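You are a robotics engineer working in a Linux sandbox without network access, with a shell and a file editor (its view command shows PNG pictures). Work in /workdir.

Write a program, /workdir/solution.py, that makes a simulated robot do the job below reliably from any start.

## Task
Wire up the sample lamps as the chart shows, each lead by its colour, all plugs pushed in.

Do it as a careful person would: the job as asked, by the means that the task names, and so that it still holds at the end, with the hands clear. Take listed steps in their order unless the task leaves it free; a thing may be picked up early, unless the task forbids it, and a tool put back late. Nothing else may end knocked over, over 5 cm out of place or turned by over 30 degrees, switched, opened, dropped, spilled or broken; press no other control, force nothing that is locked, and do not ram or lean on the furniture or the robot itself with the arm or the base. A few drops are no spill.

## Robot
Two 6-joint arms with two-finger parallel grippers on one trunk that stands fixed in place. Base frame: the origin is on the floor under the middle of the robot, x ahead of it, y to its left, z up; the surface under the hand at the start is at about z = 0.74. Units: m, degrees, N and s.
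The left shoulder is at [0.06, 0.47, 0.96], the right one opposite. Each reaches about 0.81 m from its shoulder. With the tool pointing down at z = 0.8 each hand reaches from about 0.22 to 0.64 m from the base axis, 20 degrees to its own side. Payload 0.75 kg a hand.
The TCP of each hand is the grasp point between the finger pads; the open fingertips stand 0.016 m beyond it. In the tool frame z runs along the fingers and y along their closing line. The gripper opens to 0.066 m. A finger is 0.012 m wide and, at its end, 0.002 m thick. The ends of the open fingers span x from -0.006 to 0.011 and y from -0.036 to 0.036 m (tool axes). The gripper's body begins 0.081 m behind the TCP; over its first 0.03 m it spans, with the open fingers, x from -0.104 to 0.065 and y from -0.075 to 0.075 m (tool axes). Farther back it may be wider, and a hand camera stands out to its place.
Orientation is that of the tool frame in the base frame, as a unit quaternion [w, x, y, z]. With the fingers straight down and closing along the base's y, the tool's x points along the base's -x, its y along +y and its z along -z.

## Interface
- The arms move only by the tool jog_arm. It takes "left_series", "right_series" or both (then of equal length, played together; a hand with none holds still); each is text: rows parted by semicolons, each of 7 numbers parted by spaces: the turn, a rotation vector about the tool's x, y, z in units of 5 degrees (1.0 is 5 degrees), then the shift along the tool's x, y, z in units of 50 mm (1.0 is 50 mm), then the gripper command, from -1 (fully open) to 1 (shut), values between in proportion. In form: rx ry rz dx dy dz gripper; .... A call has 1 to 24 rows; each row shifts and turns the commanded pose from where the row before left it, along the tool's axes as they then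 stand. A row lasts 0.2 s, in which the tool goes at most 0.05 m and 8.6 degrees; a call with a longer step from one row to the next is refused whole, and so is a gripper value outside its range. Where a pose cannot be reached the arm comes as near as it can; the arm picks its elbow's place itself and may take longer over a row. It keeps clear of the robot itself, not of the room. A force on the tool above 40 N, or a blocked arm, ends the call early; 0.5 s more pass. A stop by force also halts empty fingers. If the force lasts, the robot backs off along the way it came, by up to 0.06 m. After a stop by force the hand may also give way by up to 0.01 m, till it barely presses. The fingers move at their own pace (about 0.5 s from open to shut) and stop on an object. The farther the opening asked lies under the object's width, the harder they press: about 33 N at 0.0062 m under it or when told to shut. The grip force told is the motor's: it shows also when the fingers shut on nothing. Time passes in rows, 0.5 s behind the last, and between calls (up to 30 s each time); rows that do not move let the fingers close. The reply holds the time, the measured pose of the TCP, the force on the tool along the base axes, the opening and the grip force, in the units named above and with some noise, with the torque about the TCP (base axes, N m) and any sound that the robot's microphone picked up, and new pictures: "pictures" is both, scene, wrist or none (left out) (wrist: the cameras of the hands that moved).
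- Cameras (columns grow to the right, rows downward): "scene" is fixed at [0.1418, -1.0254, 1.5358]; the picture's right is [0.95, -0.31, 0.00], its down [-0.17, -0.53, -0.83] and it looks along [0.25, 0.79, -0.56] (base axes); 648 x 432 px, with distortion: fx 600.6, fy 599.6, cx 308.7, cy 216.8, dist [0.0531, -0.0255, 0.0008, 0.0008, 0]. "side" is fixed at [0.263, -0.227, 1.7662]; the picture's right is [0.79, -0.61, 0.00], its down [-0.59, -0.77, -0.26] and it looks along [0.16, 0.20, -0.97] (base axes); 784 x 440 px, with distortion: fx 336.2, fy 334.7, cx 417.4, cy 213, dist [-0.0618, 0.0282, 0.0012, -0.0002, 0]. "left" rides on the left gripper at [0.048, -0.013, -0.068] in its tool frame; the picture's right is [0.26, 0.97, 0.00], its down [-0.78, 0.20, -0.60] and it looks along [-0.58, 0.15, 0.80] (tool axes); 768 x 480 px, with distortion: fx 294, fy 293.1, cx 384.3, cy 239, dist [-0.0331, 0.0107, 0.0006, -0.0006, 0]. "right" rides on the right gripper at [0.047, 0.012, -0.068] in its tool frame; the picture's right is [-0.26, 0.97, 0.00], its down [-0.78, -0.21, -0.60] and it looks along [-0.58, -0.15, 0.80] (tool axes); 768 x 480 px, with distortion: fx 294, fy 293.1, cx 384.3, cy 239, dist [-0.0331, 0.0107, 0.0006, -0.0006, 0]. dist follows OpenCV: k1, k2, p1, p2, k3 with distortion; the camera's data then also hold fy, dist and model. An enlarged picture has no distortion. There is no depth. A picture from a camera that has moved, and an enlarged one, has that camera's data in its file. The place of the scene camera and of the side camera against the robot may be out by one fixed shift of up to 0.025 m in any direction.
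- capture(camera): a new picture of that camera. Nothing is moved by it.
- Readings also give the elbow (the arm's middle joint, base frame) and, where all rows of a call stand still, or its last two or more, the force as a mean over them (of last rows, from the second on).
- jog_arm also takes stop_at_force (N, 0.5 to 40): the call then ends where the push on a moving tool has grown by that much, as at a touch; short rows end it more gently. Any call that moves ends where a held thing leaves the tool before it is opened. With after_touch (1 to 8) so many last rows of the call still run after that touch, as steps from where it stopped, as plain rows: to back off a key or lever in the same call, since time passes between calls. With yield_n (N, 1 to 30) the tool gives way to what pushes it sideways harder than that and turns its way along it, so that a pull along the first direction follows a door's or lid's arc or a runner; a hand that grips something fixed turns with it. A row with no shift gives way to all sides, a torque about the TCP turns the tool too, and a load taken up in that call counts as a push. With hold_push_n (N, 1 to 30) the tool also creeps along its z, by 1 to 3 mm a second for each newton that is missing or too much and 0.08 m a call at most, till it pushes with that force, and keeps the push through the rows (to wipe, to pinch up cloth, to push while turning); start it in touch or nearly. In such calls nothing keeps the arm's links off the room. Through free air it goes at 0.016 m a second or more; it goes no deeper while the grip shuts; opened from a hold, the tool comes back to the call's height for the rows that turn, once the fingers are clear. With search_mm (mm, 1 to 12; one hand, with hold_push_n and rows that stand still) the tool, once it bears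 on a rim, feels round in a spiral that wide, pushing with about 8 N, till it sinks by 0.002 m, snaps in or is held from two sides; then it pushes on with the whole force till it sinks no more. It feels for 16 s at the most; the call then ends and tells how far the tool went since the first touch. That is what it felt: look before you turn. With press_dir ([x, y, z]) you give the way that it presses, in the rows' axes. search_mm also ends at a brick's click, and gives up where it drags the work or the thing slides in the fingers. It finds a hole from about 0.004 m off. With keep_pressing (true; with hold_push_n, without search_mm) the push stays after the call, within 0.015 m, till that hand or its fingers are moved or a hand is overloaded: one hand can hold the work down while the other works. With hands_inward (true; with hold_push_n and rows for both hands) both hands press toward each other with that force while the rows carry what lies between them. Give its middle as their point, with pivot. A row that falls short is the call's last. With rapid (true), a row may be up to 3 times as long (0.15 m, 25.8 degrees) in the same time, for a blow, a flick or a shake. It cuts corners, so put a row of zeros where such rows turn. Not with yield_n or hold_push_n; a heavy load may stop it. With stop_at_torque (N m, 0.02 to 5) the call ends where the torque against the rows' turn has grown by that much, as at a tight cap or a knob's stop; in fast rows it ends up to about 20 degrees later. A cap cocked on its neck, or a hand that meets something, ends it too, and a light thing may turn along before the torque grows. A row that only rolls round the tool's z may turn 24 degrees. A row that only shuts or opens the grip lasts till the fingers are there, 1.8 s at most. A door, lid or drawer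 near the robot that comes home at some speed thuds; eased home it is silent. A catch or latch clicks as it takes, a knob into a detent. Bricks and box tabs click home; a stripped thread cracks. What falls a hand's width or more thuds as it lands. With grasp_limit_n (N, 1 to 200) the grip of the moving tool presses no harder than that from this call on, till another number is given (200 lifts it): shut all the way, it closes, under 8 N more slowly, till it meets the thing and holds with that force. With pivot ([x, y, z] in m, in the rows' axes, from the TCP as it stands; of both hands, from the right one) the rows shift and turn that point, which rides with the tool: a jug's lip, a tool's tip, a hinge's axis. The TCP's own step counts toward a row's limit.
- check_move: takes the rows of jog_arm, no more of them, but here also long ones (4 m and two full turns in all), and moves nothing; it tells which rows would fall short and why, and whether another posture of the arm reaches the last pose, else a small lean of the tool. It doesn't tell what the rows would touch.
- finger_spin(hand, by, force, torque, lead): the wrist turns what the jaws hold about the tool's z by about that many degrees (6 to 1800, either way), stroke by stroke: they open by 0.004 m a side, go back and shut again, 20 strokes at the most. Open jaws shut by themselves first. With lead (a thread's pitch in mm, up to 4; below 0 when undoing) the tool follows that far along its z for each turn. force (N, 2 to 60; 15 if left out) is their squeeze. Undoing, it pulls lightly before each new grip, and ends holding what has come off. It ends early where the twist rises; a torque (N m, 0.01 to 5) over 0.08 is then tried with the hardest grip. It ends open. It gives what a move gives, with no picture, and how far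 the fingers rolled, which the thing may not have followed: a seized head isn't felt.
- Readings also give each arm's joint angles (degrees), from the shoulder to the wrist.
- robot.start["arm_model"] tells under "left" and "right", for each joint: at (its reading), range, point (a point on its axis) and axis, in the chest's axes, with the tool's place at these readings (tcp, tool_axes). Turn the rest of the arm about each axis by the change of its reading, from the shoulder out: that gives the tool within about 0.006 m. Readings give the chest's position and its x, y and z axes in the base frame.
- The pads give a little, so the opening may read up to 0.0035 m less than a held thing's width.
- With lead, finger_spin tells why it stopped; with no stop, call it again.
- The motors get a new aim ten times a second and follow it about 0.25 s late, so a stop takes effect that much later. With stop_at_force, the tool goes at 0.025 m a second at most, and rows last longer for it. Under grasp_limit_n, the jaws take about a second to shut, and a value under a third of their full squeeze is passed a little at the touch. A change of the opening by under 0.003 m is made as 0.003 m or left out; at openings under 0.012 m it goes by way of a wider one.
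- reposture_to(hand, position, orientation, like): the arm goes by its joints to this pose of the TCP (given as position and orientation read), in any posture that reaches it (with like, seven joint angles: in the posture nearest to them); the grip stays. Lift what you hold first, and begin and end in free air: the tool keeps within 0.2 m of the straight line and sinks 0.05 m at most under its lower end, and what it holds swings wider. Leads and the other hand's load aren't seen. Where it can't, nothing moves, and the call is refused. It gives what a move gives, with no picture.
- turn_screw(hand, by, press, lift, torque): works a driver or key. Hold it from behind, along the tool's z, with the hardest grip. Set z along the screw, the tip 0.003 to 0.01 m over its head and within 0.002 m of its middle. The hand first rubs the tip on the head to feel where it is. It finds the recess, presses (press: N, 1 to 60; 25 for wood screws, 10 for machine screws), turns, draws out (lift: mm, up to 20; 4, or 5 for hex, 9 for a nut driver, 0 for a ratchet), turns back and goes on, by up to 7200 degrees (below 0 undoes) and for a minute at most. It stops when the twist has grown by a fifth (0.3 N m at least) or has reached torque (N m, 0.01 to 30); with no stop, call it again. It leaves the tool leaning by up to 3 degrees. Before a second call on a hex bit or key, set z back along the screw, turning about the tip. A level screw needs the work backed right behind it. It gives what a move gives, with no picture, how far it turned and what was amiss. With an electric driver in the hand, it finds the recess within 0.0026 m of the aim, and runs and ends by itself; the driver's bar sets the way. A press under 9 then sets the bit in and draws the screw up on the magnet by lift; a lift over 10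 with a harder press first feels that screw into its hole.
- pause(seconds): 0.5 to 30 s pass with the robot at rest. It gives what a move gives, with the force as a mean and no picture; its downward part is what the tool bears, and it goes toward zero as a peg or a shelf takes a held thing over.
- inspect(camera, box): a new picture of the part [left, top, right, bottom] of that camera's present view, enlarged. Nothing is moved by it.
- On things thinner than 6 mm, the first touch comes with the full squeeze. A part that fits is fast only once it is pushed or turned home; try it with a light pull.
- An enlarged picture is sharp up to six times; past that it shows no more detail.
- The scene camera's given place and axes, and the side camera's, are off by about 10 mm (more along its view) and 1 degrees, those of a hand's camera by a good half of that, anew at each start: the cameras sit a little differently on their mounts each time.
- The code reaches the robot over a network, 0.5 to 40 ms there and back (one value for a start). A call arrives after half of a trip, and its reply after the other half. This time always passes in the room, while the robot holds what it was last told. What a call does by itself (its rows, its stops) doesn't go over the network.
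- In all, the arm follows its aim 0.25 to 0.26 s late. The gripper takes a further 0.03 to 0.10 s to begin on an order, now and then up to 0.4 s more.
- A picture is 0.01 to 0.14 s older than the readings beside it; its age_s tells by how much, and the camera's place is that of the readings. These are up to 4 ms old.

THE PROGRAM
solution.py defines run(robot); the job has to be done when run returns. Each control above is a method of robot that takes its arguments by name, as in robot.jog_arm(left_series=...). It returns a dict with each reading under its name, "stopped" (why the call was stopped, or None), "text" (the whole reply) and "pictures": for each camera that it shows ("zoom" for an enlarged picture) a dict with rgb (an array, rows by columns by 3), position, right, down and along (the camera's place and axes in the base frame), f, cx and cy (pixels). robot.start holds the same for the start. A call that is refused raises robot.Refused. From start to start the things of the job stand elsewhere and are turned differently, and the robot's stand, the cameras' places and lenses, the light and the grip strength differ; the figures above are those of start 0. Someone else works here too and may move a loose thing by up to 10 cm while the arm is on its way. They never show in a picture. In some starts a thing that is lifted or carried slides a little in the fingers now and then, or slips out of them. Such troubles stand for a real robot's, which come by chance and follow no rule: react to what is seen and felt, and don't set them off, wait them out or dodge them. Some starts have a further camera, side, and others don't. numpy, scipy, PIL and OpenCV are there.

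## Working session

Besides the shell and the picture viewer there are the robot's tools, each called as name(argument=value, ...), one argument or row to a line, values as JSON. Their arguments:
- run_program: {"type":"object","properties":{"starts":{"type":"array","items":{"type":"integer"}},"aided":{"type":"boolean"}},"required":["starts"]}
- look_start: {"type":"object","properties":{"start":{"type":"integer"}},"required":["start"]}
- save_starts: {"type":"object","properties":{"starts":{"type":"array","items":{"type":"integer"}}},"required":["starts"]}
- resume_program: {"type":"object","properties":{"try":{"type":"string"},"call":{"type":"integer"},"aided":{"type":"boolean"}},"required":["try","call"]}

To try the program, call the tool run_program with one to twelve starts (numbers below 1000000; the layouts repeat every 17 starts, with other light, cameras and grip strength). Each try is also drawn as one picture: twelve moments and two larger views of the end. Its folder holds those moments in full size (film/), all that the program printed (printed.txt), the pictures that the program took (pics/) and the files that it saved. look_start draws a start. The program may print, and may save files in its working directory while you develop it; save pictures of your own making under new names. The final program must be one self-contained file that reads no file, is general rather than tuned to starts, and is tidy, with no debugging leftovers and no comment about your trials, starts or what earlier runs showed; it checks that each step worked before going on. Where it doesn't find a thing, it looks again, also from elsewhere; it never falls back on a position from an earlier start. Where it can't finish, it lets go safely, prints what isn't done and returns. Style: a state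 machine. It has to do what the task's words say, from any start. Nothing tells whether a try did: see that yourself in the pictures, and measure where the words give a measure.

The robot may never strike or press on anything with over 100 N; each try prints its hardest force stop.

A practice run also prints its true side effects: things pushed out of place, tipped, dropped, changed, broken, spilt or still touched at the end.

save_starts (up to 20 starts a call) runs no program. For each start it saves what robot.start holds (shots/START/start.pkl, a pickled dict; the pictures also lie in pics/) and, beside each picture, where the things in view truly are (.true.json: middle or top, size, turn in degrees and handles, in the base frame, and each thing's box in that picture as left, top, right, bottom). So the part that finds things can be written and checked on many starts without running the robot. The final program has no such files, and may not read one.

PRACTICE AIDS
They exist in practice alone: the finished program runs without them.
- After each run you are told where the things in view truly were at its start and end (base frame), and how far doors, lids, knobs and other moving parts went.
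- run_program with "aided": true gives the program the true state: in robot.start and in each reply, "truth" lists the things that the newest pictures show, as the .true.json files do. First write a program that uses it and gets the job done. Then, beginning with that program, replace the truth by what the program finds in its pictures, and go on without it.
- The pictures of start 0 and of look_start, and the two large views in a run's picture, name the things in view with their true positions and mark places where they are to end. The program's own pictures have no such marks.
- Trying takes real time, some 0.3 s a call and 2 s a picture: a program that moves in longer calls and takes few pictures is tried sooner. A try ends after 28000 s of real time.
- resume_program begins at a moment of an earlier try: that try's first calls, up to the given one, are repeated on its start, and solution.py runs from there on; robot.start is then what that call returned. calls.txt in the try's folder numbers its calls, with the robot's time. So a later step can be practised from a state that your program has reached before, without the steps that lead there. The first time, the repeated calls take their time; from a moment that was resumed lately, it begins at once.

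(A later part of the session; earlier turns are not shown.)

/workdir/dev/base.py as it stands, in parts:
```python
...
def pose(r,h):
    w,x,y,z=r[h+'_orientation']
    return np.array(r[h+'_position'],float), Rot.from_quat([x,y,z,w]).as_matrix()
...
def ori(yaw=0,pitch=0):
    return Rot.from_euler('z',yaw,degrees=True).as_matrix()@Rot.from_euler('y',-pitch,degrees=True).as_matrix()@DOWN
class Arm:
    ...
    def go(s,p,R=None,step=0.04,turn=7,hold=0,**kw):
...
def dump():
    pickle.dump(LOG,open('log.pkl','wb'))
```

```bash
cd /workdir && cat > dev/ba.py <<'EOF'
import pickle,sys,numpy as np,cv2,json,glob
from scipy.spatial.transform import Rotation as Rot
from scipy.optimize import least_squares
from scipy.sparse import lil_matrix
import scipy.sparse as sp, scipy.sparse.linalg as spl
run=sys.argv[1]
L=pickle.load(open(f'{run}/log.pkl','rb'))
V=[(e[1],e[4],e[4]['pictures'][e[1]],e[2],e[3]) for e in L if e[0]=='go' and e[4]['pictures']]
V=[v for v in V if v[1][v[0]+'_finger_gap']>0.064]
print(len(V))
masks={}
for h in ('left','right'):
    S=np.array([v[2]['rgb'].astype(np.float32).max(2) for v in V if v[0]==h])
    m=(np.percentile(S,90,axis=0)<125).astype(np.uint8)
    m=cv2.dilate(m,np.ones((9,9)));masks[h]=(1-m)*255
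sift=cv2.SIFT_create(1500,contrastThreshold=0.02)
F=[]
for h,r,p,_,_ in V:
    g=cv2.cvtColor(p['rgb'],cv2.COLOR_RGB2GRAY)
    k,d=sift.detectAndCompute(g,masks[h])
    K=np.array([[p['f'],0,p['cx']],[0,p['fy'],p['cy']],[0,0,1]])
    uv=np.array([a.pt for a in k])-0.25
    n=cv2.undistortPointsIter(uv.reshape(-1,1,2),K,np.array(p['dist']),None,None,(3,30,1e-9)).reshape(-1,2)
    d=np.sqrt(d/d.sum(1,keepdims=True))
    F.append((n,d.astype(np.float32)))
Rs=np.array([np.array([v[2]['right'],v[2]['down'],v[2]['along']]).T for v in V]);Rs=Rot.from_matrix(Rs).as_matrix()
Ps=np.array([v[2]['position'] for v in V])
par={}
def find(a):
    while par.setdefault(a,a)!=a:
        par[a]=par[par[a]];a=par[a]
    return a
bf=cv2.BFMatcher()
for i in range(len(V)):
    d=np.linalg.norm(Ps-Ps[i],axis=1)+0.2*np.linalg.norm(Rs[:,:,2]-Rs[i,:,2],axis=1)
    for j in np.argsort(d)[1:26]:
        if j<i and d[j]<np.sort(d)[10] and False: continue
        m=[a for a,b in bf.knnMatch(F[i][1],F[j][1],2) if a.distance<0.72*b.distance]
        if len(m)<15: continue
        a=F[i][0][[x.queryIdx for x in m]];b=F[j][0][[x.trainIdx for x in m]]
        E,inl=cv2.findEssentialMat(a,b,np.eye(3),cv2.RANSAC,0.999,0.7/294)
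        if inl is None or inl.sum()<15: continue
        for x,o in zip(m,inl.ravel()):
            if o: par[find((i,x.queryIdx))]=find((int(j),x.trainIdx))
T={}
for a in list(par): T.setdefault(find(a),[]).append(a)
T=[t for t in T.values() if len(t)>=4 and len({a[0] for a in t})==len(t)]
X=[];obs=[]
for t in T:
    A=np.zeros((3,3));b=np.zeros(3)
    for i,k in t:
        d=Rs[i]@np.r_[F[i][0][k],1];d/=np.linalg.norm(d);M=np.eye(3)-np.outer(d,d);A+=M;b+=M@Ps[i]
    if np.linalg.eigvalsh(A)[0]<0.004*len(t): continue
    x=np.linalg.solve(A,b)
    if not(0.35<x[0]<1.1 and 0.65<x[2]<1.2): continue
    if min((Rs[i].T@(x-Ps[i]))[2] for i,k in t)<0.04: continue
    for i,k in t: obs.append((i,len(X),*F[i][0][k]))
    X.append(x)
X=np.array(X);obs=np.array(obs);print(len(X),len(obs))
ci=obs[:,0].astype(int);pi=obs[:,1].astype(int);uv=obs[:,2:]
R=Rs.copy();P=Ps.copy();n=len(V)
def skew(v):
    z=np.zeros(len(v));return np.array([[z,-v[:,2],v[:,1]],[v[:,2],z,-v[:,0]],[-v[:,1],v[:,0],z]]).transpose(2,0,1)
for it in range(40):
    d=X[pi]-P[ci];c=np.einsum('nji,nj->ni',R[ci],d)
    r=(c[:,:2]/c[:,2:]-uv)*294
    e=np.linalg.norm(r,axis=1);s=max(0.5,8*0.8**it);w=np.sqrt(1/(1+(e/s)**2))/0.4*(c[:,2]>0.02)
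    Jp=np.zeros((len(c),2,3));Jp[:,0,0]=Jp[:,1,1]=1/c[:,2];Jp[:,:,2]=-c[:,:2]/c[:,2:]**2;Jp*=294
    JX=Jp@R[ci].transpose(0,2,1);JR=JX@skew(d)
    B=np.concatenate([JR,-JX,JX],2)*w[:,None,None]
    cols=np.concatenate([ci[:,None]*6+np.arange(6),6*n+pi[:,None]*3+np.arange(3)],1)
    J=sp.csr_matrix((B.ravel(),(np.repeat(np.arange(2*len(c)),9),np.repeat(cols[:,None],2,1).ravel())),shape=(2*len(c),6*n+3*len(X)))
    pw=np.r_[np.tile([1/0.05]*3+[1/0.01]*3,n),np.full(3*len(X),1.)]**2
    pr=np.r_[np.c_[Rot.from_matrix(R@Rs.transpose(0,2,1)).as_rotvec(),P-Ps].ravel(),np.zeros(3*len(X))]
    dx=spl.spsolve((J.T@J+sp.diags(pw+1)).tocsc(),-J.T@(r*w[:,None]).ravel()-pw*pr)
    D=dx[:6*n].reshape(n,6);R=Rot.from_rotvec(D[:,:3]).as_matrix()@R;P=P+D[:,3:];X=X+dx[6*n:].reshape(-1,3)
print('med err',np.median(e),np.mean(e<1))
cnt=np.bincount(ci[e<1],minlength=n)
for v in V: v[1]['pictures']={}
pickle.dump(dict(V=V,R=R,P=P,Rs=Rs,Ps=Ps,X=X,cnt=cnt),open(f'{run}/ba.pkl','wb'))
np.set_printoptions(precision=1,suppress=True)
for i in range(0,n,3): print(i,V[i][0],cnt[i],(P[i]-Ps[i])*1000,np.degrees(Rot.from_matrix(R[i]@Rs[i].T).as_rotvec()))
EOF
time python3 dev/ba.py runs/004_start0
```

```text
84
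891 7026
med err 0.24677931636542652 0.8149729575861088
0 right 110 [-3.6 -1.3  1.5] [ 0.1 -1.5 -0.2]
3 right 73 [-1.   0.5  2.3] [ 0.4 -1.4  0.6]
6 right 72 [ 1.  -0.5  0.5] [ 0.1 -1.1  0.7]
9 right 50 [ 0.5  0.7 -0.9] [ 0.1 -0.9  1.1]
12 right 61 [ 2.7  2.  -2.4] [ 0.2 -0.2  1.4]
15 right 51 [ 3.2  1.4 -3.8] [ 0.  -0.1  1.6]
18 right 35 [ 2.  -2.3  0.6] [-0.  -1.6 -0.2]
21 right 48 [ 4.  -2.7 -0.7] [ 0.1 -1.5  0.4]
24 right 70 [-0.8  0.9  0.7] [ 0.7 -0.9  1.3]
27 right 29 [ 2.2 -2.8 -2.6] [-0.5 -1.1  0.4]
30 right 50 [ 4.3 -0.3 -4.1] [-0.5 -0.4  0.8]
33 right 66 [ 4.  -0.5 -5.6] [-0.6  0.3  0.7]
36 right 64 [0.5 0.5 0.2] [ 0.4 -1.   1.1]
39 right 64 [0.5 0.7 0.3] [ 0.4 -1.   1.1]
42 left 90 [ 3.  -4.3 11.2] [-3.1  0.8 -3.4]
45 left 55 [-0.4  1.2 -1.1] [-1.2  2.4 -2.4]
48 left 69 [-1.2  1.5 -0.8] [-0.9  1.5 -2.1]
51 left 68 [-1.7 -0.5  0.3] [-1.1  0.9 -1.7]
54 left 31 [-1.8  0.1  1.6] [-1.2  0.7 -1.6]
57 left 39 [-2.5  2.3  2. ] [-0.1 -1.5 -0.7]
60 left 124 [-1.   0.3 -1.9] [ 0.3  1.7 -2.4]
63 left 100 [-1.4  0.8 -0.5] [-1.2  1.1 -2. ]
66 left 55 [-1.1  1.2 -1.9] [-0.5  2.3 -2.2]
69 left 59 [-2.5 -1.9  0.4] [-2.   0.4 -1.5]
72 left 42 [-2.  -0.6  2.1] [-0.7 -0.7 -1. ]
75 left 46 [-2.5 -1.4  2.5] [-0.8 -1.4 -1.4]
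78 left 90 [-1.6  0.7 -0.4] [-1.   1.5 -1.9]
81 left 103 [-1.4  0.5 -0.4] [-0.9  1.4 -1.9]
real	2m10.384s
user	2m19.164s
sys	0m1.812s
```

```bash
cd /workdir && (python3 dev/ba.py runs/004_start1 > /tmp/ba1.txt 2>&1 &) ; cat > dev/kin.py <<'EOF'
import numpy as np
from scipy.spatial.transform import Rotation as Rot
IDX=[0,1,3,4,5,6]
def rotm(v):
    a=np.linalg.norm(v)
    if a<1e-12: return np.eye(3)
    k=v/a;K=np.array([[0,-k[2],k[1]],[k[2],0,-k[0]],[-k[1],k[0],0]])
    return np.eye(3)+np.sin(a)*K+(1-np.cos(a))*K@K
class Kin:
    def __init__(s,start,h):
        m=start['arm_model'][h];c=np.array([0,0,0.96])
        s.q0=np.radians(np.array(m['at'])[IDX]);s.pt=np.array(m['point'])[IDX]+c
        s.ax=np.array(m['axis'])[IDX];s.ax/=np.linalg.norm(s.ax,axis=1)[:,None]
        s.tcp=np.array(m['tcp'])+c;s.R0=Rot.from_matrix(np.array(m['tool_axes']).T).as_matrix()
        s.rng=np.radians(np.array(m['range'])[IDX])
    def fk(s,q,full=False):
        R=np.eye(3);t=np.zeros(3);P=[];A=[]
        for j in range(6):
            P.append(R@s.pt[j]+t);A.append(R@s.ax[j])
            M=rotm(s.ax[j]*(q[j]-s.q0[j]));t=t+R@(s.pt[j]-M@s.pt[j]);R=R@M
        p=R@s.tcp+t;R=R@s.R0
        if not full: return p,R
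        P=np.array(P);A=np.array(A)
        return p,R,np.vstack([np.cross(A,p-P).T,A.T]),P,A
    def ik(s,p,R,q):
        q=q.copy()
        for _ in range(30):
            a,B,J,_,_=s.fk(q,True)
            e=np.r_[p-a,Rot.from_matrix(R@B.T).as_rotvec()]
            if np.abs(e).max()<1e-7: break
            d=np.linalg.solve(J.T@J+1e-6*np.eye(6),J.T@e);q+=d*min(1,0.3/np.abs(d).max())
        return q
EOF
cat > dev/fit.py <<'EOF'
import sys,pickle;sys.path.insert(0,'dev')
from kin import *
from scipy.optimize import least_squares
np.set_printoptions(precision=2,suppress=True,linewidth=170)
run,st=sys.argv[1:3]
D=pickle.load(open(run+'/ba.pkl','rb'));S=pickle.load(open(f'shots/{st}/start.pkl','rb'))
K={h:Kin(S,h) for h in ('left','right')};HE={}
for h in K:
    p,R=K[h].fk(K[h].q0);c=S['pictures'][h]
    HE[h]=(R.T@(c['position']-p),R.T@Rot.from_matrix(np.array([c['right'],c['down'],c['along']]).T).as_matrix())
    print(h,HE[h][0]*1000);print(np.round(HE[h][1].T,4).tolist())
data=[]
for i,(h,r,_,pc,Rc) in enumerate(D['V']):
    Rt=D['Rs'][i]@HE[h][1].T;pt=D['Ps'][i]-Rt@HE[h][0]
    qr=np.radians(np.array(r[h+'_joint angles'])[IDX]);q=K[h].ik(pt,Rt,qr)
    p,R,J,P,A=K[h].fk(q,True)
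    # gravity torque, rough link masses
    com=[(P[1]+P[2])/2,(P[2]+P[3])/2,(P[3]+P[4])/2,(P[4]+P[5])/2,P[5]+R[:,2]*0.0];ms=[0.8,0.3,0.4,0.1,0.6]
    tau=np.array([sum(A[j]@np.cross(com[k]-P[j],[0,0,-9.8*ms[k]]) for k in range(max(0,j-1),5)) for j in range(6)])
    fr=J.T@np.r_[r.get(h+'_mean force',r[h+'_wrist_force']),r[h+'_ft_torque']]
    data.append((h,q,tau,fr,i))
    if i%14==0: print(h,np.degrees(q-qr),tau,fr,np.degrees(q-K[h].ik(pc,Rc,q)))
data=[d for d in data if D['cnt'][d[4]]>35]
def model(x,mode):
    out=[];G=rotm(x[:3])
    for h,q,tau,fr,i in data:
        y=x[7:37] if h=='left' else x[37:67]
        qq=q+y[:6]+(y[12:18]*tau if mode>0 else 0)+(y[18:24]*np.tanh(fr/0.3) if mode>1 else 0)+(y[24:30]*np.tanh(tau/0.1) if mode>2 else 0)
        p,R=K[h].fk(qq);P=p+R@(HE[h][0]+y[6:9]);Rc=R@rotm(y[9:12])@HE[h][1]
        c=np.array([0.35,0,0.88]);Pb=G@(D['P'][i]-c)*(1+x[6])+c+x[3:6]
        out.append(np.r_[(Pb-P)*1000,np.degrees(Rot.from_matrix(G@D['R'][i]@Rc.T).as_rotvec())*4])
    return np.array(out)
pr=np.r_[[1]*7,([0.03]*6+[0.005]*3+[0.012]*3+[0.02]*6+[0.01]*12)*2]
for mode in range(4):
    s=least_squares(lambda x:np.r_[model(x,mode).ravel(),0.5*x/pr],np.zeros(67),loss='soft_l1',max_nfev=12)
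    r=model(s.x,mode);print('mode',mode,'rms',np.median(np.abs(r),0)*1.48/[1,1,1,4,4,4],'G',np.degrees(s.x[:3]),s.x[3:6]*1000,s.x[6])
    for y in (s.x[7:37],s.x[37:67]): print('   off',np.degrees(y[:6]),'he',y[6:9]*1000,np.degrees(y[9:12]),'\n     sag',np.degrees(y[12:18]),'bl',np.degrees(y[18:24]),np.degrees(y[24:30]))
EOF
python3 dev/fit.py runs/004_start0 0
```

```text
left [ 48.22 -13.03 -68.11]
[[0.2553, 0.9669, -0.0012], [-0.7756, 0.204, -0.5974], [-0.5774, 0.1535, 0.8019]]
right [ 48.05  12.87 -68.2 ]
[[-0.2566, 0.9665, -0.0014], [-0.7752, -0.2067, -0.5969], [-0.5772, -0.1521, 0.8023]]
right [ 0.02  0.17 -0.36 -0.01  0.15 -0.06] [0.   8.72 3.39 0.3  0.06 0.  ] [-1.91  0.25  1.72 -0.31  3.05  0.06] [-0.96 -3.08  0.    2.85  1.96 -3.97]
right [ 0.05  0.07 -0.08 -0.1  -0.06  0.17] [ 0.    4.65  2.67 -0.08  0.17  0.  ] [-0.12  0.78 -2.53  0.07 -1.77 -0.04] [-4.62 -0.16 -2.17  5.9   7.37 -9.86]
right [-0.04 -0.03  0.02 -0.08 -0.06  0.06] [0.   4.95 2.74 0.   0.09 0.  ] [ 0.35 -1.78 -1.87  0.01 -0.31 -0.09] [ -6.65  -5.08   2.78   6.08   2.78 -13.53]
left [ 0.04 -1.03  1.95 -0.08 -0.86  0.34] [0.   8.75 3.42 0.25 0.09 0.  ] [-0.88  0.14  0.81 -0.24  1.36  0.03] [-0.46 -0.87 -0.   -0.46  0.47 -0.77]
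left [ 0.05 -0.07 -0.1  -0.22  0.08  0.22] [ 0.    4.55  2.31 -0.06  0.18  0.  ] [ 0.41  0.2   2.66 -0.09  1.12  0.03] [-2.59 -2.19  1.66  4.35  1.39 -6.73]
left [-0.01 -0.04  0.05  0.02  0.04  0.01] [0.   4.87 2.97 0.04 0.04 0.  ] [ 0.19  2.    1.55  0.02 -0.14 -0.09] [-1.96 -1.54  3.39  0.55 -0.82 -3.22]
mode 0 rms [0.3  0.23 0.34 0.13 0.13 0.08] G [-0.71 -0.33 -0.36] [ 1.73 -6.34  1.09] 0.005328243240929259
   off [-0.42 -0.43  0.13  1.78 -1.51 -1.64] he [ 1.18 -3.48  3.54] [0.74 0.43 1.62] 
     sag [ 0.  0.  0.  0. -0. -0.] bl [-0. -0. -0. -0.  0. -0.] [-0. -0.  0. -0. -0. -0.]
   off [ 0.27 -0.19 -0.06 -1.82  0.    0.37] he [-0.02 -6.31 -1.28] [-0.03 -0.09  0.39] 
     sag [0. 0. 0. 0. 0. 0.] bl [0. 0. 0. 0. 0. 0.] [0. 0. 0. 0. 0. 0.]
mode 1 rms [0.41 0.33 0.46 0.19 0.19 0.12] G [-0.45 -0.33 -0.28] [ 0.6  -5.98  0.4 ] 0.004932093640078175
   off [-0.13 -0.4   0.12  0.93 -1.21 -1.14] he [ 0.64 -3.5   1.87] [0.95 0.63 1.14] 
     sag [ 0.    0.03  0.02  0.08 -0.19 -0.  ] bl [ 0. -0. -0.  0.  0. -0.] [-0.  0. -0.  0. -0. -0.]
   off [ 0.26  0.11 -0.07 -1.38 -0.01  0.21] he [ 0.77 -6.29  0.12] [-0.15 -0.35  0.23] 
     sag [ 0.   -0.06  0.02 -0.09  0.06  0.  ] bl [0. 0. 0. 0. 0. 0.] [0. 0. 0. 0. 0. 0.]
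mode 2 rms [0.27 0.27 0.29 0.06 0.06 0.04] G [-0.83 -0.37 -0.43] [ 2.8  -6.33  1.46] 0.005356533020761018
   off [-0.74 -0.13  0.04  2.48 -1.51 -3.85] he [ 0.84 -5.18  3.48] [0.71 0.1  0.34] 
     sag [-0.   -0.03 -0.03  0.26 -0.68  0.  ] bl [ 0.02  0.02  0.02  0.05 -0.07  0.25] [-0.  0. -0. -0. -0.  0.]
   off [ 0.28 -0.45 -0.09 -2.07 -0.07  0.8 ] he [-0.75 -6.38 -1.73] [0.05 0.07 0.21] 
     sag [-0.    0.04  0.02 -0.17  0.18 -0.  ] bl [-0.01  0.03 -0.01 -0.01  0.03 -0.09] [0. 0. 0. 0. 0. 0.]
mode 3 rms [0.26 0.28 0.29 0.06 0.07 0.04] G [-0.84 -0.36 -0.43] [ 2.75 -6.34  1.25] 0.0053523530766700755
   off [-0.73 -0.04  0.    2.48 -1.51 -3.69] he [ 0.91 -5.01  3.5 ] [0.72 0.09 0.49] 
     sag [-0.   -0.04 -0.02  0.1  -0.02  0.  ] bl [ 0.02  0.02  0.02  0.06 -0.06  0.24] [-0.   -0.    0.    0.03 -0.12 -0.  ]
   off [ 0.29 -0.39 -0.08 -2.07 -0.03  0.8 ] he [-0.71 -6.38 -1.65] [0.05 0.08 0.21] 
     sag [ 0.    0.04  0.02 -0.25  0.47  0.  ] bl [-0.01  0.03 -0.01 -0.01  0.03 -0.09] [-0.   -0.04 -0.01  0.02 -0.1   0.  ]
```

```bash
cd /workdir && cat > dev/e3.py <<'EOF'
def run(robot):
    L=Arm(robot,'left');A=Arm(robot,'right')
    L.go([0.3,0.40,1.0],ori(0,20))
    K=Kin(robot.start,'right')
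    out=[]
    def rec(tag,qc):
        p,R=pose(A.r,'right');qr=np.radians(np.array(A.r['right_joint angles'])[IDX])
        out.append((tag,qc,qr,K.ik(p,R,qr),p,A.r['right_wrist_force'],A.r['right_ft_torque'],A.r['time_s']))
    for pp in ([0.43,-0.12,0.83],[0.43,-0.3,0.83]):
        A.go(pp,ori(0,22))
        qc=K.ik(A.p,A.R,K.q0)
        for j in range(6):
            for d in list(np.arange(0,2.6,0.5))+list(np.arange(2.0,-2.6,-0.5))+[-2.5]+list(np.arange(-2,0.1,0.5)):
                q=qc.copy();q[j]+=np.radians(d)
                A.go(*K.fk(q));rec(j,q)
    x,y,z,w=Rot.from_matrix(A.R).as_quat()
    r=robot.reposture_to(hand='right',position=[0.40,-0.2,0.86],orientation=[w,x,y,z]);print(r['text'])
    A.p=np.array([0.40,-0.2,0.86]);A.r=r
    qc=K.ik(A.p,A.R,K.q0);rec('rp',qc)
    for d in (3,-3,3,-3):
        q=qc+np.radians(d)*np.array([1,1,-1,1,1,1]);A.go(*K.fk(q),step=0.01,turn=2);rec('all',q)
        for k in range(3):
            A.r=robot.pause(seconds=2);rec('pause',q)
    pickle.dump(out,open('out.pkl','wb'))
EOF
cat dev/base.py dev/kin.py dev/e3.py > solution.py; python3 dev/fit.py runs/004_start1 1 | tail -20
```

```text
Traceback (most recent call last):
  File "/workdir/dev/fit.py", line 6, in <module>
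    D=pickle.load(open(run+'/ba.pkl','rb'));S=pickle.load(open(f'shots/{st}/start.pkl','rb'))
                  ~~~~^^^^^^^^^^^^^^^^^^^^
FileNotFoundError: [Errno 2] No such file or directory: 'runs/004_start1/ba.pkl'
```

run_program(
  starts=[0],
)

```text
start 0: the program ran to its end; ended at 241 s after 284 calls; force stops 0; side effects: none; picture: runs/005_start0/film.png
truly, at the start (base frame, m): red lead middle [0.329, 0.059, 0.742]; red plug middle [0.402, 0.14, 0.747], turned -56.0 degrees; red plug middle [0.432, 0.098, 0.747], turned -55.0 degrees; orange lead middle [0.326, 0.353, 0.742]; orange plug middle [0.429, 0.391, 0.747], turned -83.0 degrees; orange plug middle [0.435, 0.34, 0.747], turned -83.0 degrees; blue lead middle [0.294, -0.078, 0.742]; blue plug middle [0.403, -0.062, 0.747], turned -96.0 degrees; blue plug middle [0.397, -0.114, 0.747], turned -96.0 degrees; green lead middle [0.319, -0.197, 0.742]; green plug middle [0.422, -0.158, 0.747], turned -83.0 degrees; green plug middle [0.428, -0.21, 0.747], turned -83.0 degrees; yellow lead middle [0.355, -0.379, 0.742]; yellow plug middle [0.45, -0.323, 0.747], turned -73.0 degrees; yellow plug middle [0.465, -0.373, 0.747], turned -73.0 degrees; purple lead middle [0.31, 0.011, 0.744]
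truly, at the end (base frame, m): red lead middle [0.329, 0.059, 0.742]; red plug middle [0.402, 0.14, 0.747], turned -56.0 degrees; red plug middle [0.432, 0.098, 0.747], turned -55.0 degrees; orange lead middle [0.326, 0.353, 0.742]; orange plug middle [0.429, 0.391, 0.747], turned -83.0 degrees; orange plug middle [0.435, 0.34, 0.747], turned -83.0 degrees; blue lead middle [0.294, -0.078, 0.742]; blue plug middle [0.403, -0.062, 0.747], turned -96.0 degrees; blue plug middle [0.397, -0.114, 0.747], turned -96.0 degrees; green lead middle [0.319, -0.197, 0.742]; green plug middle [0.422, -0.158, 0.747], turned -83.0 degrees; green plug middle [0.428, -0.21, 0.747], turned -83.0 degrees; yellow lead middle [0.355, -0.379, 0.742]; yellow plug middle [0.45, -0.323, 0.747], turned -73.0 degrees; yellow plug middle [0.465, -0.373, 0.747], turned -73.0 degrees; purple lead middle [0.31, 0.011, 0.744]
[1.1 1.  2.1] rot [ 0.5  -0.01 -0.29] F [-0.1, -0.7, 2.6] gap 0.066 0.1 None
t=196.8 right cmd [ 0.43 -0.3   0.83] err [0.3 1.8 1.9] rot [ 0.56  0.22 -0.08] F [-2.8, -1.0, -1.1] gap 0.066 0.0 None
t=197.5 right cmd [ 0.43 -0.3   0.83] err [0.8 1.3 2.2] rot [ 0.43  0.1  -0.13] F [-0.3, -0.6, 1.4] gap 0.066 0.0 None
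t=198.3 right cmd [ 0.43 -0.3   0.83] err [0.4 1.7 2.1] rot [ 0.55  0.22 -0.26] F [-3.3, -0.7, 0.0] gap 0.066 0.1 None
t=199.0 right cmd [ 0.43 -0.3   0.83] err [0.8 1.6 2.3] rot [ 0.54 -0.03 -0.29] F [1.4, 0.8, 1.9] gap 0.066 0.0 None
t=199.7 right cmd [ 0.43 -0.3   0.83] err [0.7 1.7 2.3] rot [ 0.54 -0.03 -0.29] F [2.4, 0.8, 2.0] gap 0.066 0.0 None
t=200.5 right cmd [ 0.43 -0.3   0.83] err [0.4 2.1 2.1] rot [0.49 0.11 0.08] F [0.8, 1.7, 0.1] gap 0.066 0.0 None
t=201.2 right cmd [ 0.43 -0.3   0.83] err [0.2 2.  1.9] rot [0.48 0.22 0.23] F [-0.6, 1.3, 0.7] gap 0.066 0.2 None
t=202.0 right cmd [ 0.43 -0.3   0.83] err [0.1 1.9 1.8] rot [0.42 0.33 0.6 ] F [-0.4, 0.6, 0.5] gap 0.066 0.1 None
t=202.7 right cmd [ 0.43 -0.3   0.83] err [0.2 1.9 1.8] rot [0.53 0.33 0.19] F [-2.9, -2.0, 0.5] gap 0.066 0.1 None
t=203.4 right cmd [ 0.43 -0.3   0.83] err [1.3 1.4 2.3] rot [ 0.47 -0.15 -0.03] F [2.3, 1.0, 2.2] gap 0.066 0.1 None
time_s: 204.5
left_position: [0.2987, 0.3997, 1.0004]
left_orientation: [0.174, -0.001, 0.985, -0.007]
left_wrist_force: [-0.4, 0.3, 0.1]
left_ft_torque: [0.01, -0.04, -0.02]
left_finger_gap: 0.066
left_grasp_force: 0.1
left_joint angles: [21.7, -32.5, 0.0, 133.4, -7.6, 60.4, 24.5]
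left_elbow: [-0.0428, 0.511, 1.2449]
right_position: [0.397, -0.2052, 0.8553]
right_orientation: [0.186, -0.001, 0.983, -0.004]
right_wrist_force: [-7.4, -8.4, 0.8]
right_ft_torque: [0.18, -0.11, 0.11]
right_finger_gap: 0.066
right_grasp_force: 0.0
right_joint angles: [45.3, 16.6, 0.0, 112.6, -25.2, 38.5, 63.3]
right_elbow: [0.16, -0.3689, 1.2308]
chest position: [-0.0002, -0.0001, 0.96]
chest axes: [[1.0, 0.0, 0.0], [0.0, 1.0, 0.0], [0.0, 0.0, 1.0]]
t=205.6 right cmd [ 0.3848 -0.1788  0.8485] err [-2.7 -5.  -4.2] rot [-0.7   0.45  0.19] F [-7.4, -9.5, 1.3] gap 0.066 0.1 None
t=215.0 right cmd [ 0.4127 -0.2216  0.8713] err [ -3.3  -1.6 -16.5] rot [-1.37  1.9  -0.25] F [8.8, 9.0, -2.9] gap 0.066 0.1 None
t=224.3 right cmd [ 0.3848 -0.1788  0.8485] err [-3.  -4.9 -4.7] rot [-0.83  0.46  0.28] F [-7.2, -8.2, 1.1] gap 0.066 0.1 None
t=233.7 right cmd [ 0.4127 -0.2216  0.8713] err [ -3.5  -0.7 -17.2] rot [-1.31  1.54 -0.47] F [8.9, 9.7, -3.0] gap 0.066 0.0 None
```

```bash
cd /workdir && python3 - <<'EOF'
import pickle,numpy as np
np.set_printoptions(precision=2,suppress=True,linewidth=200)
O=pickle.load(open('runs/005_start0/out.pkl','rb'))
n=0
for blk in range(2):
  for j in range(6):
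    o=O[n:n+22];n+=22
    print(blk,j,'cmd',np.array([np.degrees(a[1][j]-o[0][1][j]) for a in o])) if j==0 and blk==0 else 0
    print(blk,j,'err',np.array([np.degrees((a[2][j]+a[3][j])/2-a[1][j]) for a in o]))
for a in O[n:]: print(a[0],np.degrees(a[2]-a[1]),np.degrees(a[3]-a[1]),a[4]*1000,a[5])
EOF
cat /tmp/ba1.txt | head -3; python3 dev/fit.py runs/004_start1 1 | tail -20
```

```text
0 0 cmd [ 0.   0.5  1.   1.5  2.   2.5  2.   1.5  1.   0.5  0.  -0.5 -1.  -1.5 -2.  -2.5 -2.5 -2.  -1.5 -1.  -0.5  0. ]
0 0 err [ 0.03 -0.17 -0.14 -0.35 -0.14 -0.15  0.04  0.24  0.04  0.12  0.12  0.19  0.19  0.06  0.26  0.33  0.26 -0.2  -0.05 -0.04 -0.13 -0.04]
0 1 err [-0.41 -0.74 -0.76 -0.66 -0.74 -0.76 -0.26  0.23  0.75  1.24  1.72  2.1   2.04  1.9   2.07  1.92  1.86  1.36  0.86  0.39 -0.15 -0.62]
0 2 err [-0.33 -0.77 -0.79 -1.   -0.89 -0.7  -0.2   0.13  0.08  0.03  0.22 -0.01 -0.02 -0.07  0.36  0.22  0.14 -0.41 -0.49 -0.69 -0.79 -0.5 ]
0 3 err [ 0.38  0.2  -0.01 -0.02  0.09  0.08  0.64  0.68  0.63  0.68  0.53  0.53  0.54  0.42  0.33  0.21  0.21  0.36  0.43 -0.05 -0.04  0.04]
0 4 err [ 0.11 -0.08 -0.47  0.16 -0.03 -0.28  0.2   0.61  0.12  0.31  0.58  0.29  0.7   0.47  0.16  0.27  0.26 -0.21 -0.41 -0.67 -0.1  -0.13]
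0 5 err [ 0.22 -0.34 -0.5  -0.52 -0.23 -0.2  -0.15 -0.11 -0.25 -0.13 -0.35 -0.01 -0.26 -0.27 -0.24 -0.1  -0.31 -0.41 -0.74 -0.71 -0.67 -0.74]
1 0 err [ 0.06 -0.17 -0.11 -0.12  0.   -0.23  0.15  0.18  0.22  0.11  0.26  0.23  0.15  0.24  0.24  0.28  0.27 -0.05 -0.11 -0.02 -0.13 -0.23]
1 1 err [ 0.93  0.43 -0.07 -0.57 -0.76 -0.81 -0.29  0.19  0.69  1.19  1.39  1.58  1.48  1.43  1.59  1.49  1.43  0.91  0.42 -0.09 -0.59 -0.67]
1 2 err [-0.32 -0.68 -0.49 -0.75 -0.59 -0.57  0.04  0.12  0.14  0.2   0.2   0.28  0.22  0.5   0.15  0.08  0.01 -0.43 -0.66 -0.66 -0.48 -0.58]
1 3 err [1.17 1.28 1.35 1.17 1.11 1.4  1.43 2.01 1.22 1.72 1.13 1.48 0.65 1.25 1.69 1.54 1.43 0.73 1.17 1.29 1.02 1.69]
1 4 err [ 0.12  0.11 -0.14 -0.11 -0.25 -0.37  0.35  0.42  0.45  0.63  0.12  0.29  0.59  0.14  0.56  0.67  0.67  0.04 -0.06 -0.24 -0.29 -0.66]
1 5 err [-0.86 -0.91 -1.61 -1.4  -1.5  -2.   -1.55 -1.01 -1.28 -0.75 -1.   -0.56 -1.29 -0.88 -1.07 -0.41 -0.39 -1.09 -1.56 -2.2  -1.74 -0.7 ]
rp [-0.21  0.03  0.99 -0.01 -0.31 -0.13] [-0.27 -0.04  1.04  0.05 -0.35 -0.23] [ 397.  -205.2  855.3] [-7.4, -8.4, 0.8]
all [-0.11  0.03  0.89 -0.21 -0.11 -0.13] [-0.15 -0.01  0.92 -0.15 -0.15 -0.21] [ 382.1 -183.8  844.3] [-7.4, -9.5, 1.3]
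pause [-0.11  0.03  0.69 -0.11 -0.01 -0.13] [-0.1   0.07  0.69 -0.1   0.02 -0.12] [ 382.4 -183.   844.7] [-5.7, -7.6, 1.7]
pause [-0.11  0.13  0.59 -0.11  0.09 -0.03] [-0.04  0.12  0.59 -0.26  0.05  0.15] [ 382.7 -182.5  844.9] [-3.8, -4.6, 2.8]
pause [-0.11  0.13  0.49 -0.11  0.09 -0.03] [-0.01  0.18  0.51 -0.25  0.08  0.17] [ 382.8 -182.1  844.8] [-3.4, -5.6, 1.8]
all [ 0.09  2.33 -0.21  0.39  0.29 -0.03] [ 0.07  2.29 -0.22  0.49  0.26 -0.09] [ 409.4 -223.2  854.8] [8.8, 9.0, -2.9]
pause [ 0.09  2.13 -0.01  0.29  0.19 -0.03] [0.12 2.15 0.03 0.13 0.2  0.13] [ 408.9 -224.   854.9] [8.0, 8.0, -3.0]
pause [ 0.09  2.13  0.09  0.29  0.19 -0.03] [0.09 2.08 0.09 0.15 0.2  0.1 ] [ 408.8 -224.3  855.1] [6.9, 6.8, -4.0]
pause [ 0.09  2.03  0.09  0.19  0.19 -0.03] [0.08 2.03 0.13 0.16 0.21 0.07] [ 408.7 -224.5  855.3] [6.1, 6.0, -3.5]
all [-0.11  0.13  0.89 -0.31 -0.11 -0.13] [-0.08  0.07  0.91 -0.25 -0.11 -0.18] [ 381.8 -183.7  843.8] [-7.2, -8.2, 1.1]
pause [-0.01  0.23  0.69 -0.21 -0.01 -0.03] [-0.05  0.19  0.66 -0.21  0.04 -0.1 ] [ 382.3 -182.9  844. ] [-6.2, -7.9, 0.8]
pause [-0.01  0.23  0.59 -0.21 -0.01 -0.03] [-0.01  0.28  0.41 -0.15  0.2  -0.14] [ 382.7 -182.   844.4] [-4.7, -6.9, 1.7]
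pause [-0.01  0.23  0.49 -0.21  0.09 -0.03] [ 0.    0.26  0.46 -0.25  0.03 -0.04] [ 382.9 -181.7  844.5] [-3.0, -5.4, 1.7]
all [ 0.29  2.33 -0.11 -0.21  0.09  0.97] [ 0.33  2.4  -0.09 -0.31  0.02  1.09] [ 409.2 -222.3  854.1] [8.9, 9.7, -3.0]
pause [ 0.29  2.23  0.09 -0.31 -0.01  0.97] [ 0.3   2.32  0.03 -0.33 -0.03  1.09] [ 409.  -222.8  854.1] [6.9, 7.5, -2.8]
pause [ 0.29  2.23  0.09 -0.31 -0.01  0.97] [ 0.31  2.21  0.13 -0.33 -0.02  1.09] [ 408.6 -223.1  854.4] [6.1, 6.9, -2.7]
pause [ 0.09  2.13  0.09  0.19  0.09 -0.23] [ 0.11  2.13  0.11  0.15  0.08 -0.2 ] [ 408.7 -224.   854.7] [3.6, 2.4, -5.5]
84
802 5968
med err 0.2573061581855014 0.7984249329758714
mode 0 rms [0.78 0.46 0.5  0.21 0.27 0.14] G [-0.05  0.14 -0.16] [ 8.2   4.8  -0.96] 0.011517565506740126
   off [-0.66  0.08  0.06  1.48  0.14  0.47] he [-6.44  7.68  5.48] [-0.05  0.83 -0.49] 
     sag [ 0.  0. -0.  0. -0.  0.] bl [-0.  0.  0.  0. -0.  0.] [ 0. -0.  0. -0. -0. -0.]
   off [-0.17 -0.48 -0.44 -0.17 -0.03  1.21] he [-1.53 -0.71  4.73] [ 0.02 -0.82  1.21] 
     sag [0. 0. 0. 0. 0. 0.] bl [0. 0. 0. 0. 0. 0.] [0. 0. 0. 0. 0. 0.]
mode 1 rms [1.04 0.78 0.44 0.26 0.36 0.19] G [ 0.2   0.15 -0.08] [10.78  5.05 -0.63] 0.012869997086896925
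   off [-0.77  0.01  0.05  1.27  0.15  0.56] he [-8.96  7.37  3.92] [-0.04  0.74 -0.57] 
     sag [-0.    0.05 -0.    0.16 -0.04  0.  ] bl [-0.  0. -0. -0.  0. -0.] [-0. -0.  0.  0. -0.  0.]
   off [-0.29 -0.14 -0.27  0.02 -0.19  1.11] he [-3.16 -1.25  5.64] [-0.18 -0.77  1.11] 
     sag [-0.   -0.05 -0.09 -0.03 -0.01  0.  ] bl [0. 0. 0. 0. 0. 0.] [0. 0. 0. 0. 0. 0.]
mode 2 rms [1.16 1.16 0.65 0.34 1.15 1.45] G [0.07 0.03 0.02] [5.13 2.14 1.74] 0.004693688836546431
   off [-0.46 -0.    0.01  0.59  0.06  0.42] he [-4.83  4.03  1.67] [ 0.06  0.31 -0.42] 
     sag [-0.    0.01  0.02  0.08 -0.01 -0.  ] bl [-0.07  0.01  0.    0.02 -0.04 -0.01] [ 0.  0. -0. -0.  0. -0.]
   off [-0.29 -0.1  -0.11  0.16 -0.09  0.53] he [ 1.4  -2.22  3.42] [-0.03 -0.35  0.54] 
     sag [ 0.   -0.08 -0.15 -0.01 -0.02  0.  ] bl [-0.01 -0.17  0.04  0.01  0.03  0.  ] [0. 0. 0. 0. 0. 0.]
mode 3 rms [1.16 1.11 0.66 0.35 1.03 1.33] G [0.06 0.03 0.02] [4.84 2.08 1.62] 0.004565732240224058
   off [-0.46 -0.    0.02  0.56  0.07  0.4 ] he [-5.18  3.95  1.65] [ 0.05  0.3  -0.41] 
     sag [ 0.    0.01  0.03  0.07 -0.    0.  ] bl [-0.07  0.01  0.    0.02 -0.04 -0.01] [ 0.   -0.    0.02  0.39  0.01  0.  ]
   off [-0.28 -0.09 -0.09  0.16 -0.07  0.52] he [ 1.59 -2.19  3.37] [-0.03 -0.33  0.52] 
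     sag [-0.   -0.07 -0.11 -0.01 -0.01 -0.  ] bl [-0.01 -0.17  0.03  0.01  0.03  0.  ] [ 0.   -0.09 -0.09 -0.04 -0.07  0.  ]
```

```bash
cd /workdir && python3 - <<'EOF'
s=open('dev/fit.py').read()
a=s.index("for mode in range(4):")
s=s[:a]+'''
def gn(f,x,n=6):
    for it in range(n):
        r=f(x);J=np.array([(f(x+1e-6*e)-r)/1e-6 for e in np.eye(len(x))]).T
        w=1/np.sqrt(1+(r/1.0)**2) if it>1 else np.ones(len(r))
        w[-len(x):]=1
        x=x-np.linalg.lstsq(J*w[:,None],r*w,rcond=None)[0]
    return x
for mode in (2,1,0):
    x=gn(lambda x:np.r_[model(x,mode).ravel(),0.4*x/pr],np.zeros(67))
    r=model(x,mode);print('mode',mode,'rms',np.median(np.abs(r),0)*1.48/[1,1,1,4,4,4],'G',np.degrees(x[:3]),x[3:6]*1000,x[6])
    for y in (x[7:37],x[37:67]): print('   off',np.degrees(y[:6]),'he',y[6:9]*1000,np.degrees(y[9:12]),'\\n     sag',np.degrees(y[12:18]),'bl',np.degrees(y[18:24]))
    if mode==2:
        G=rotm(x[:3]);c=np.array([0.35,0,0.88])
        pickle.dump(dict(P=(D['P']-c)@G.T*(1+x[6])+c+x[3:6],R=G@D['R'],X=(D['X']-c)@G.T*(1+x[6])+c+x[3:6],cnt=D['cnt']),open(run+'/world.pkl','wb'))
'''
s=s.replace("    if i%14==0: print","    if 0: print")
open('dev/fit.py','w').write(s)
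EOF
python3 dev/fit.py runs/004_start0 0 | tail -15;python3 dev/fit.py runs/004_start1 1 | tail -15
```

```text
mode 2 rms [0.27 0.22 0.27 0.05 0.05 0.04] G [-0.78 -0.4  -0.45] [ 2.96 -6.43  1.67] 0.005763481831987633
   off [-0.72 -0.26 -0.09  2.44 -1.49 -3.55] he [ 0.88 -4.73  3.34] [0.68 0.13 0.64] 
     sag [-0.   -0.01 -0.01  0.09 -0.21 -0.  ] bl [ 0.02 -0.    0.02  0.04 -0.04  0.15]
   off [ 0.25 -0.37 -0.1  -2.06 -0.07  0.77] he [-0.57 -6.39 -1.65] [0.03 0.04 0.22] 
     sag [-0.    0.02  0.02 -0.14  0.12  0.  ] bl [-0.01  0.02 -0.01 -0.01  0.03 -0.07]
mode 1 rms [0.27 0.26 0.28 0.05 0.04 0.04] G [-0.77 -0.41 -0.47] [ 3.   -6.64  1.56] 0.0058238843255237
   off [-0.7  -0.29 -0.11  2.44 -1.47 -3.54] he [ 0.84 -4.77  3.56] [0.67 0.14 0.64] 
     sag [ 0.   -0.   -0.01  0.08 -0.18 -0.  ] bl [ 0. -0.  0.  0.  0. -0.]
   off [ 0.22 -0.33 -0.11 -2.05 -0.09  0.75] he [-0.46 -6.46 -1.63] [0.02 0.02 0.22] 
     sag [-0.    0.02  0.03 -0.09  0.11 -0.  ] bl [ 0. -0.  0.  0.  0.  0.]
mode 0 rms [0.28 0.24 0.29 0.05 0.04 0.04] G [-0.75 -0.39 -0.47] [ 3.04 -6.57  1.34] 0.005888940421543976
   off [-0.7  -0.28 -0.15  2.45 -1.5  -3.55] he [ 0.87 -4.69  3.58] [0.65 0.16 0.64] 
     sag [ 0.  0.  0. -0.  0. -0.] bl [-0.  0.  0. -0.  0.  0.]
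   off [ 0.21 -0.2  -0.05 -2.02 -0.08  0.74] he [-0.41 -6.43 -1.53] [0.   0.   0.22] 
     sag [ 0. -0. -0. -0.  0.  0.] bl [ 0. -0.  0.  0. -0.  0.]
mode 2 rms [0.27 0.26 0.25 0.05 0.03 0.05] G [-0.28  0.43 -0.51] [6.18 7.66 0.12] 0.008863594778664713
   off [-1.15 -0.49  0.28  3.34  0.35 -1.25] he [-3.14  9.24  7.18] [-0.1   0.36  0.07] 
     sag [-0.    0.02 -0.12 -0.02 -0.26 -0.  ] bl [ 0.02 -0.    0.    0.03 -0.03  0.04]
   off [ 0.53 -0.42 -0.18 -1.11  0.17  3.61] he [-3.69  0.55  1.62] [-0.09 -0.39  0.55] 
     sag [-0.    0.    0.01  0.02 -0.28  0.  ] bl [ 0.   -0.    0.   -0.04 -0.   -0.09]
mode 1 rms [0.3  0.25 0.26 0.04 0.04 0.04] G [-0.28  0.44 -0.5 ] [6.18 7.59 0.11] 0.008740073269643803
   off [-1.14 -0.51  0.29  3.34  0.37 -1.25] he [-3.19  9.12  7.23] [-0.1   0.36  0.07] 
     sag [-0.    0.02 -0.12 -0.02 -0.3  -0.  ] bl [-0.  0.  0. -0. -0. -0.]
   off [ 0.54 -0.42 -0.18 -1.1   0.17  3.61] he [-3.75  0.49  1.63] [-0.09 -0.38  0.55] 
     sag [ 0.    0.    0.01  0.02 -0.28 -0.  ] bl [ 0.  0.  0.  0. -0. -0.]
mode 0 rms [0.29 0.28 0.24 0.05 0.04 0.04] G [-0.28  0.43 -0.5 ] [ 6.24  7.71 -0.33] 0.008493591046555421
   off [-1.17 -0.35 -0.02  3.39  0.29 -1.29] he [-3.15  9.12  7.52] [-0.12  0.31  0.08] 
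     sag [-0. -0. -0. -0.  0. -0.] bl [-0. -0.  0. -0. -0.  0.]
   off [ 0.55 -0.38 -0.14 -1.08  0.11  3.6 ] he [-3.8   0.5   1.95] [-0.06 -0.4   0.55] 
     sag [0. 0. 0. 0. 0. 0.] bl [-0.  0. -0. -0.  0.  0.]
```

```bash
cd /workdir && cat > dev/geo.py <<'EOF'
import sys,pickle,cv2,numpy as np
np.set_printoptions(precision=1,suppress=True,linewidth=170)
def load(run):
    L=pickle.load(open(f'{run}/log.pkl','rb'));W=pickle.load(open(run+'/world.pkl','rb'))
    V=[(e[1],e[4],e[4]['pictures'][e[1]]) for e in L if e[0]=='go' and e[4]['pictures']]
    V=[v for v in V if v[1][v[0]+'_finger_gap']>0.064]
    masks={}
    for h in ('left','right'):
        S=np.array([v[2]['rgb'].max(2) for v in V if v[0]==h])
        m=(np.percentile(S,90,axis=0)<135).astype(np.uint8)
        m=cv2.morphologyEx(m,cv2.MORPH_OPEN,np.ones((3,3)));n,lab=cv2.connectedComponents(m);m=np.isin(lab,[lab[300,700],lab[350,100],lab[470,20],lab[470,750]])&(m>0)
        masks[h]=1-cv2.dilate(m.astype(np.uint8),np.ones((7,7)))
    return V,W,masks
def proj(p,R,P,X):
    c=(X-P)@R;x=c[...,0]/c[...,2];y=c[...,1]/c[...,2];k1,k2,p1,p2,_=p['dist'];r=x*x+y*y;g=1+k1*r+k2*r*r
    u=p['f']*(x*g+2*p1*x*y+p2*(r+2*x*x))+p['cx'];v=p['fy']*(y*g+p1*(r+2*y*y)+2*p2*x*y)+p['cy']
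    return u,v,c[...,2]
def ortho(V,W,masks,X,power=4):
    acc=np.zeros(X.shape);ws=np.zeros(X.shape[:2])+1e-9
    for i,(h,r,p) in enumerate(V):
        if W['cnt'][i]<35: continue
        u,v,z=proj(p,W['R'][i],W['P'][i],X);u=u.astype(np.float32);v=v.astype(np.float32)
        w=cv2.remap(masks[h],u,v,cv2.INTER_NEAREST)*(z>0.02)/np.linalg.norm(X-W['P'][i],axis=2)**power
        acc+=cv2.remap(p['rgb'],u,v,cv2.INTER_LINEAR)*w[...,None];ws+=w
    return (acc/ws[...,None]).astype(np.uint8)[...,::-1]
if __name__=='__main__':
    for run in ('runs/004_start0','runs/004_start1'):
        V,W,masks=load(run)
        X=W['X'];m=(X[:,2]>0.75)&(X[:,2]<0.82)&(X[:,0]>0.48)&(X[:,0]<0.6)&(abs(X[:,1])<0.4);Y=X[m]
        best=max((np.polyfit(Y[k,1],Y[k,0],1) for k in [np.random.choice(len(Y),2,replace=False) for _ in range(500)]),key=lambda c:(abs(np.polyval(c,Y[:,1])-Y[:,0])<0.002).sum())
        g=abs(np.polyval(best,Y[:,1])-Y[:,0])<0.003;c=np.polyfit(Y[g,1],Y[g,0],1);print(run,c*1000,g.sum())
        Z=Y[abs(np.polyval(best,Y[:,1])-Y[:,0])<0.015]
        print(' '.join(f'{y:.2f}:{np.median((Z[:,0]-np.polyval(c,Z[:,1]))[abs(Z[:,1]-y)<0.015])*1000:.1f}' for y in np.arange(-0.33,0.34,0.03) if (abs(Z[:,1]-y)<0.015).sum()>1))
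        ys,zs=np.meshgrid(np.arange(0.36,-0.36,-0.0005),np.arange(0.85,0.73,-0.0005))
        im=ortho(V,W,masks,np.dstack([np.polyval(c,ys),ys,zs]))
        cv2.imwrite(f'v/face{run[-1]}.png',im)
    cv2.imwrite('v/a.png',np.vstack([cv2.imread(f'v/face{k}.png') for k in (0,1)]))
EOF
python3 dev/geo.py
```

```text
runs/004_start0 [  5.4 514.3] 274
-0.33:0.4 -0.30:-2.4 -0.27:0.1 -0.24:0.1 -0.21:0.3 -0.18:6.0 -0.15:-0.0 -0.09:0.2 -0.06:0.2 -0.03:-0.1 -0.00:-0.1 0.03:-0.2 0.06:-0.2 0.09:-0.2 0.12:-0.2 0.15:-0.1 0.18:1.2 0.21:-0.1 0.24:-0.1 0.27:0.4 0.33:0.3
runs/004_start1 [  1.  511.1] 237
-0.27:0.3 -0.24:0.0 -0.21:-0.1 -0.18:4.9 -0.15:-0.1 -0.06:-0.1 -0.03:-0.0 -0.00:-0.1 0.03:0.4 0.06:-0.0 0.12:0.0 0.15:-0.1 0.18:0.2 0.21:0.6 0.24:-0.1 0.27:0.2 0.33:0.0
```

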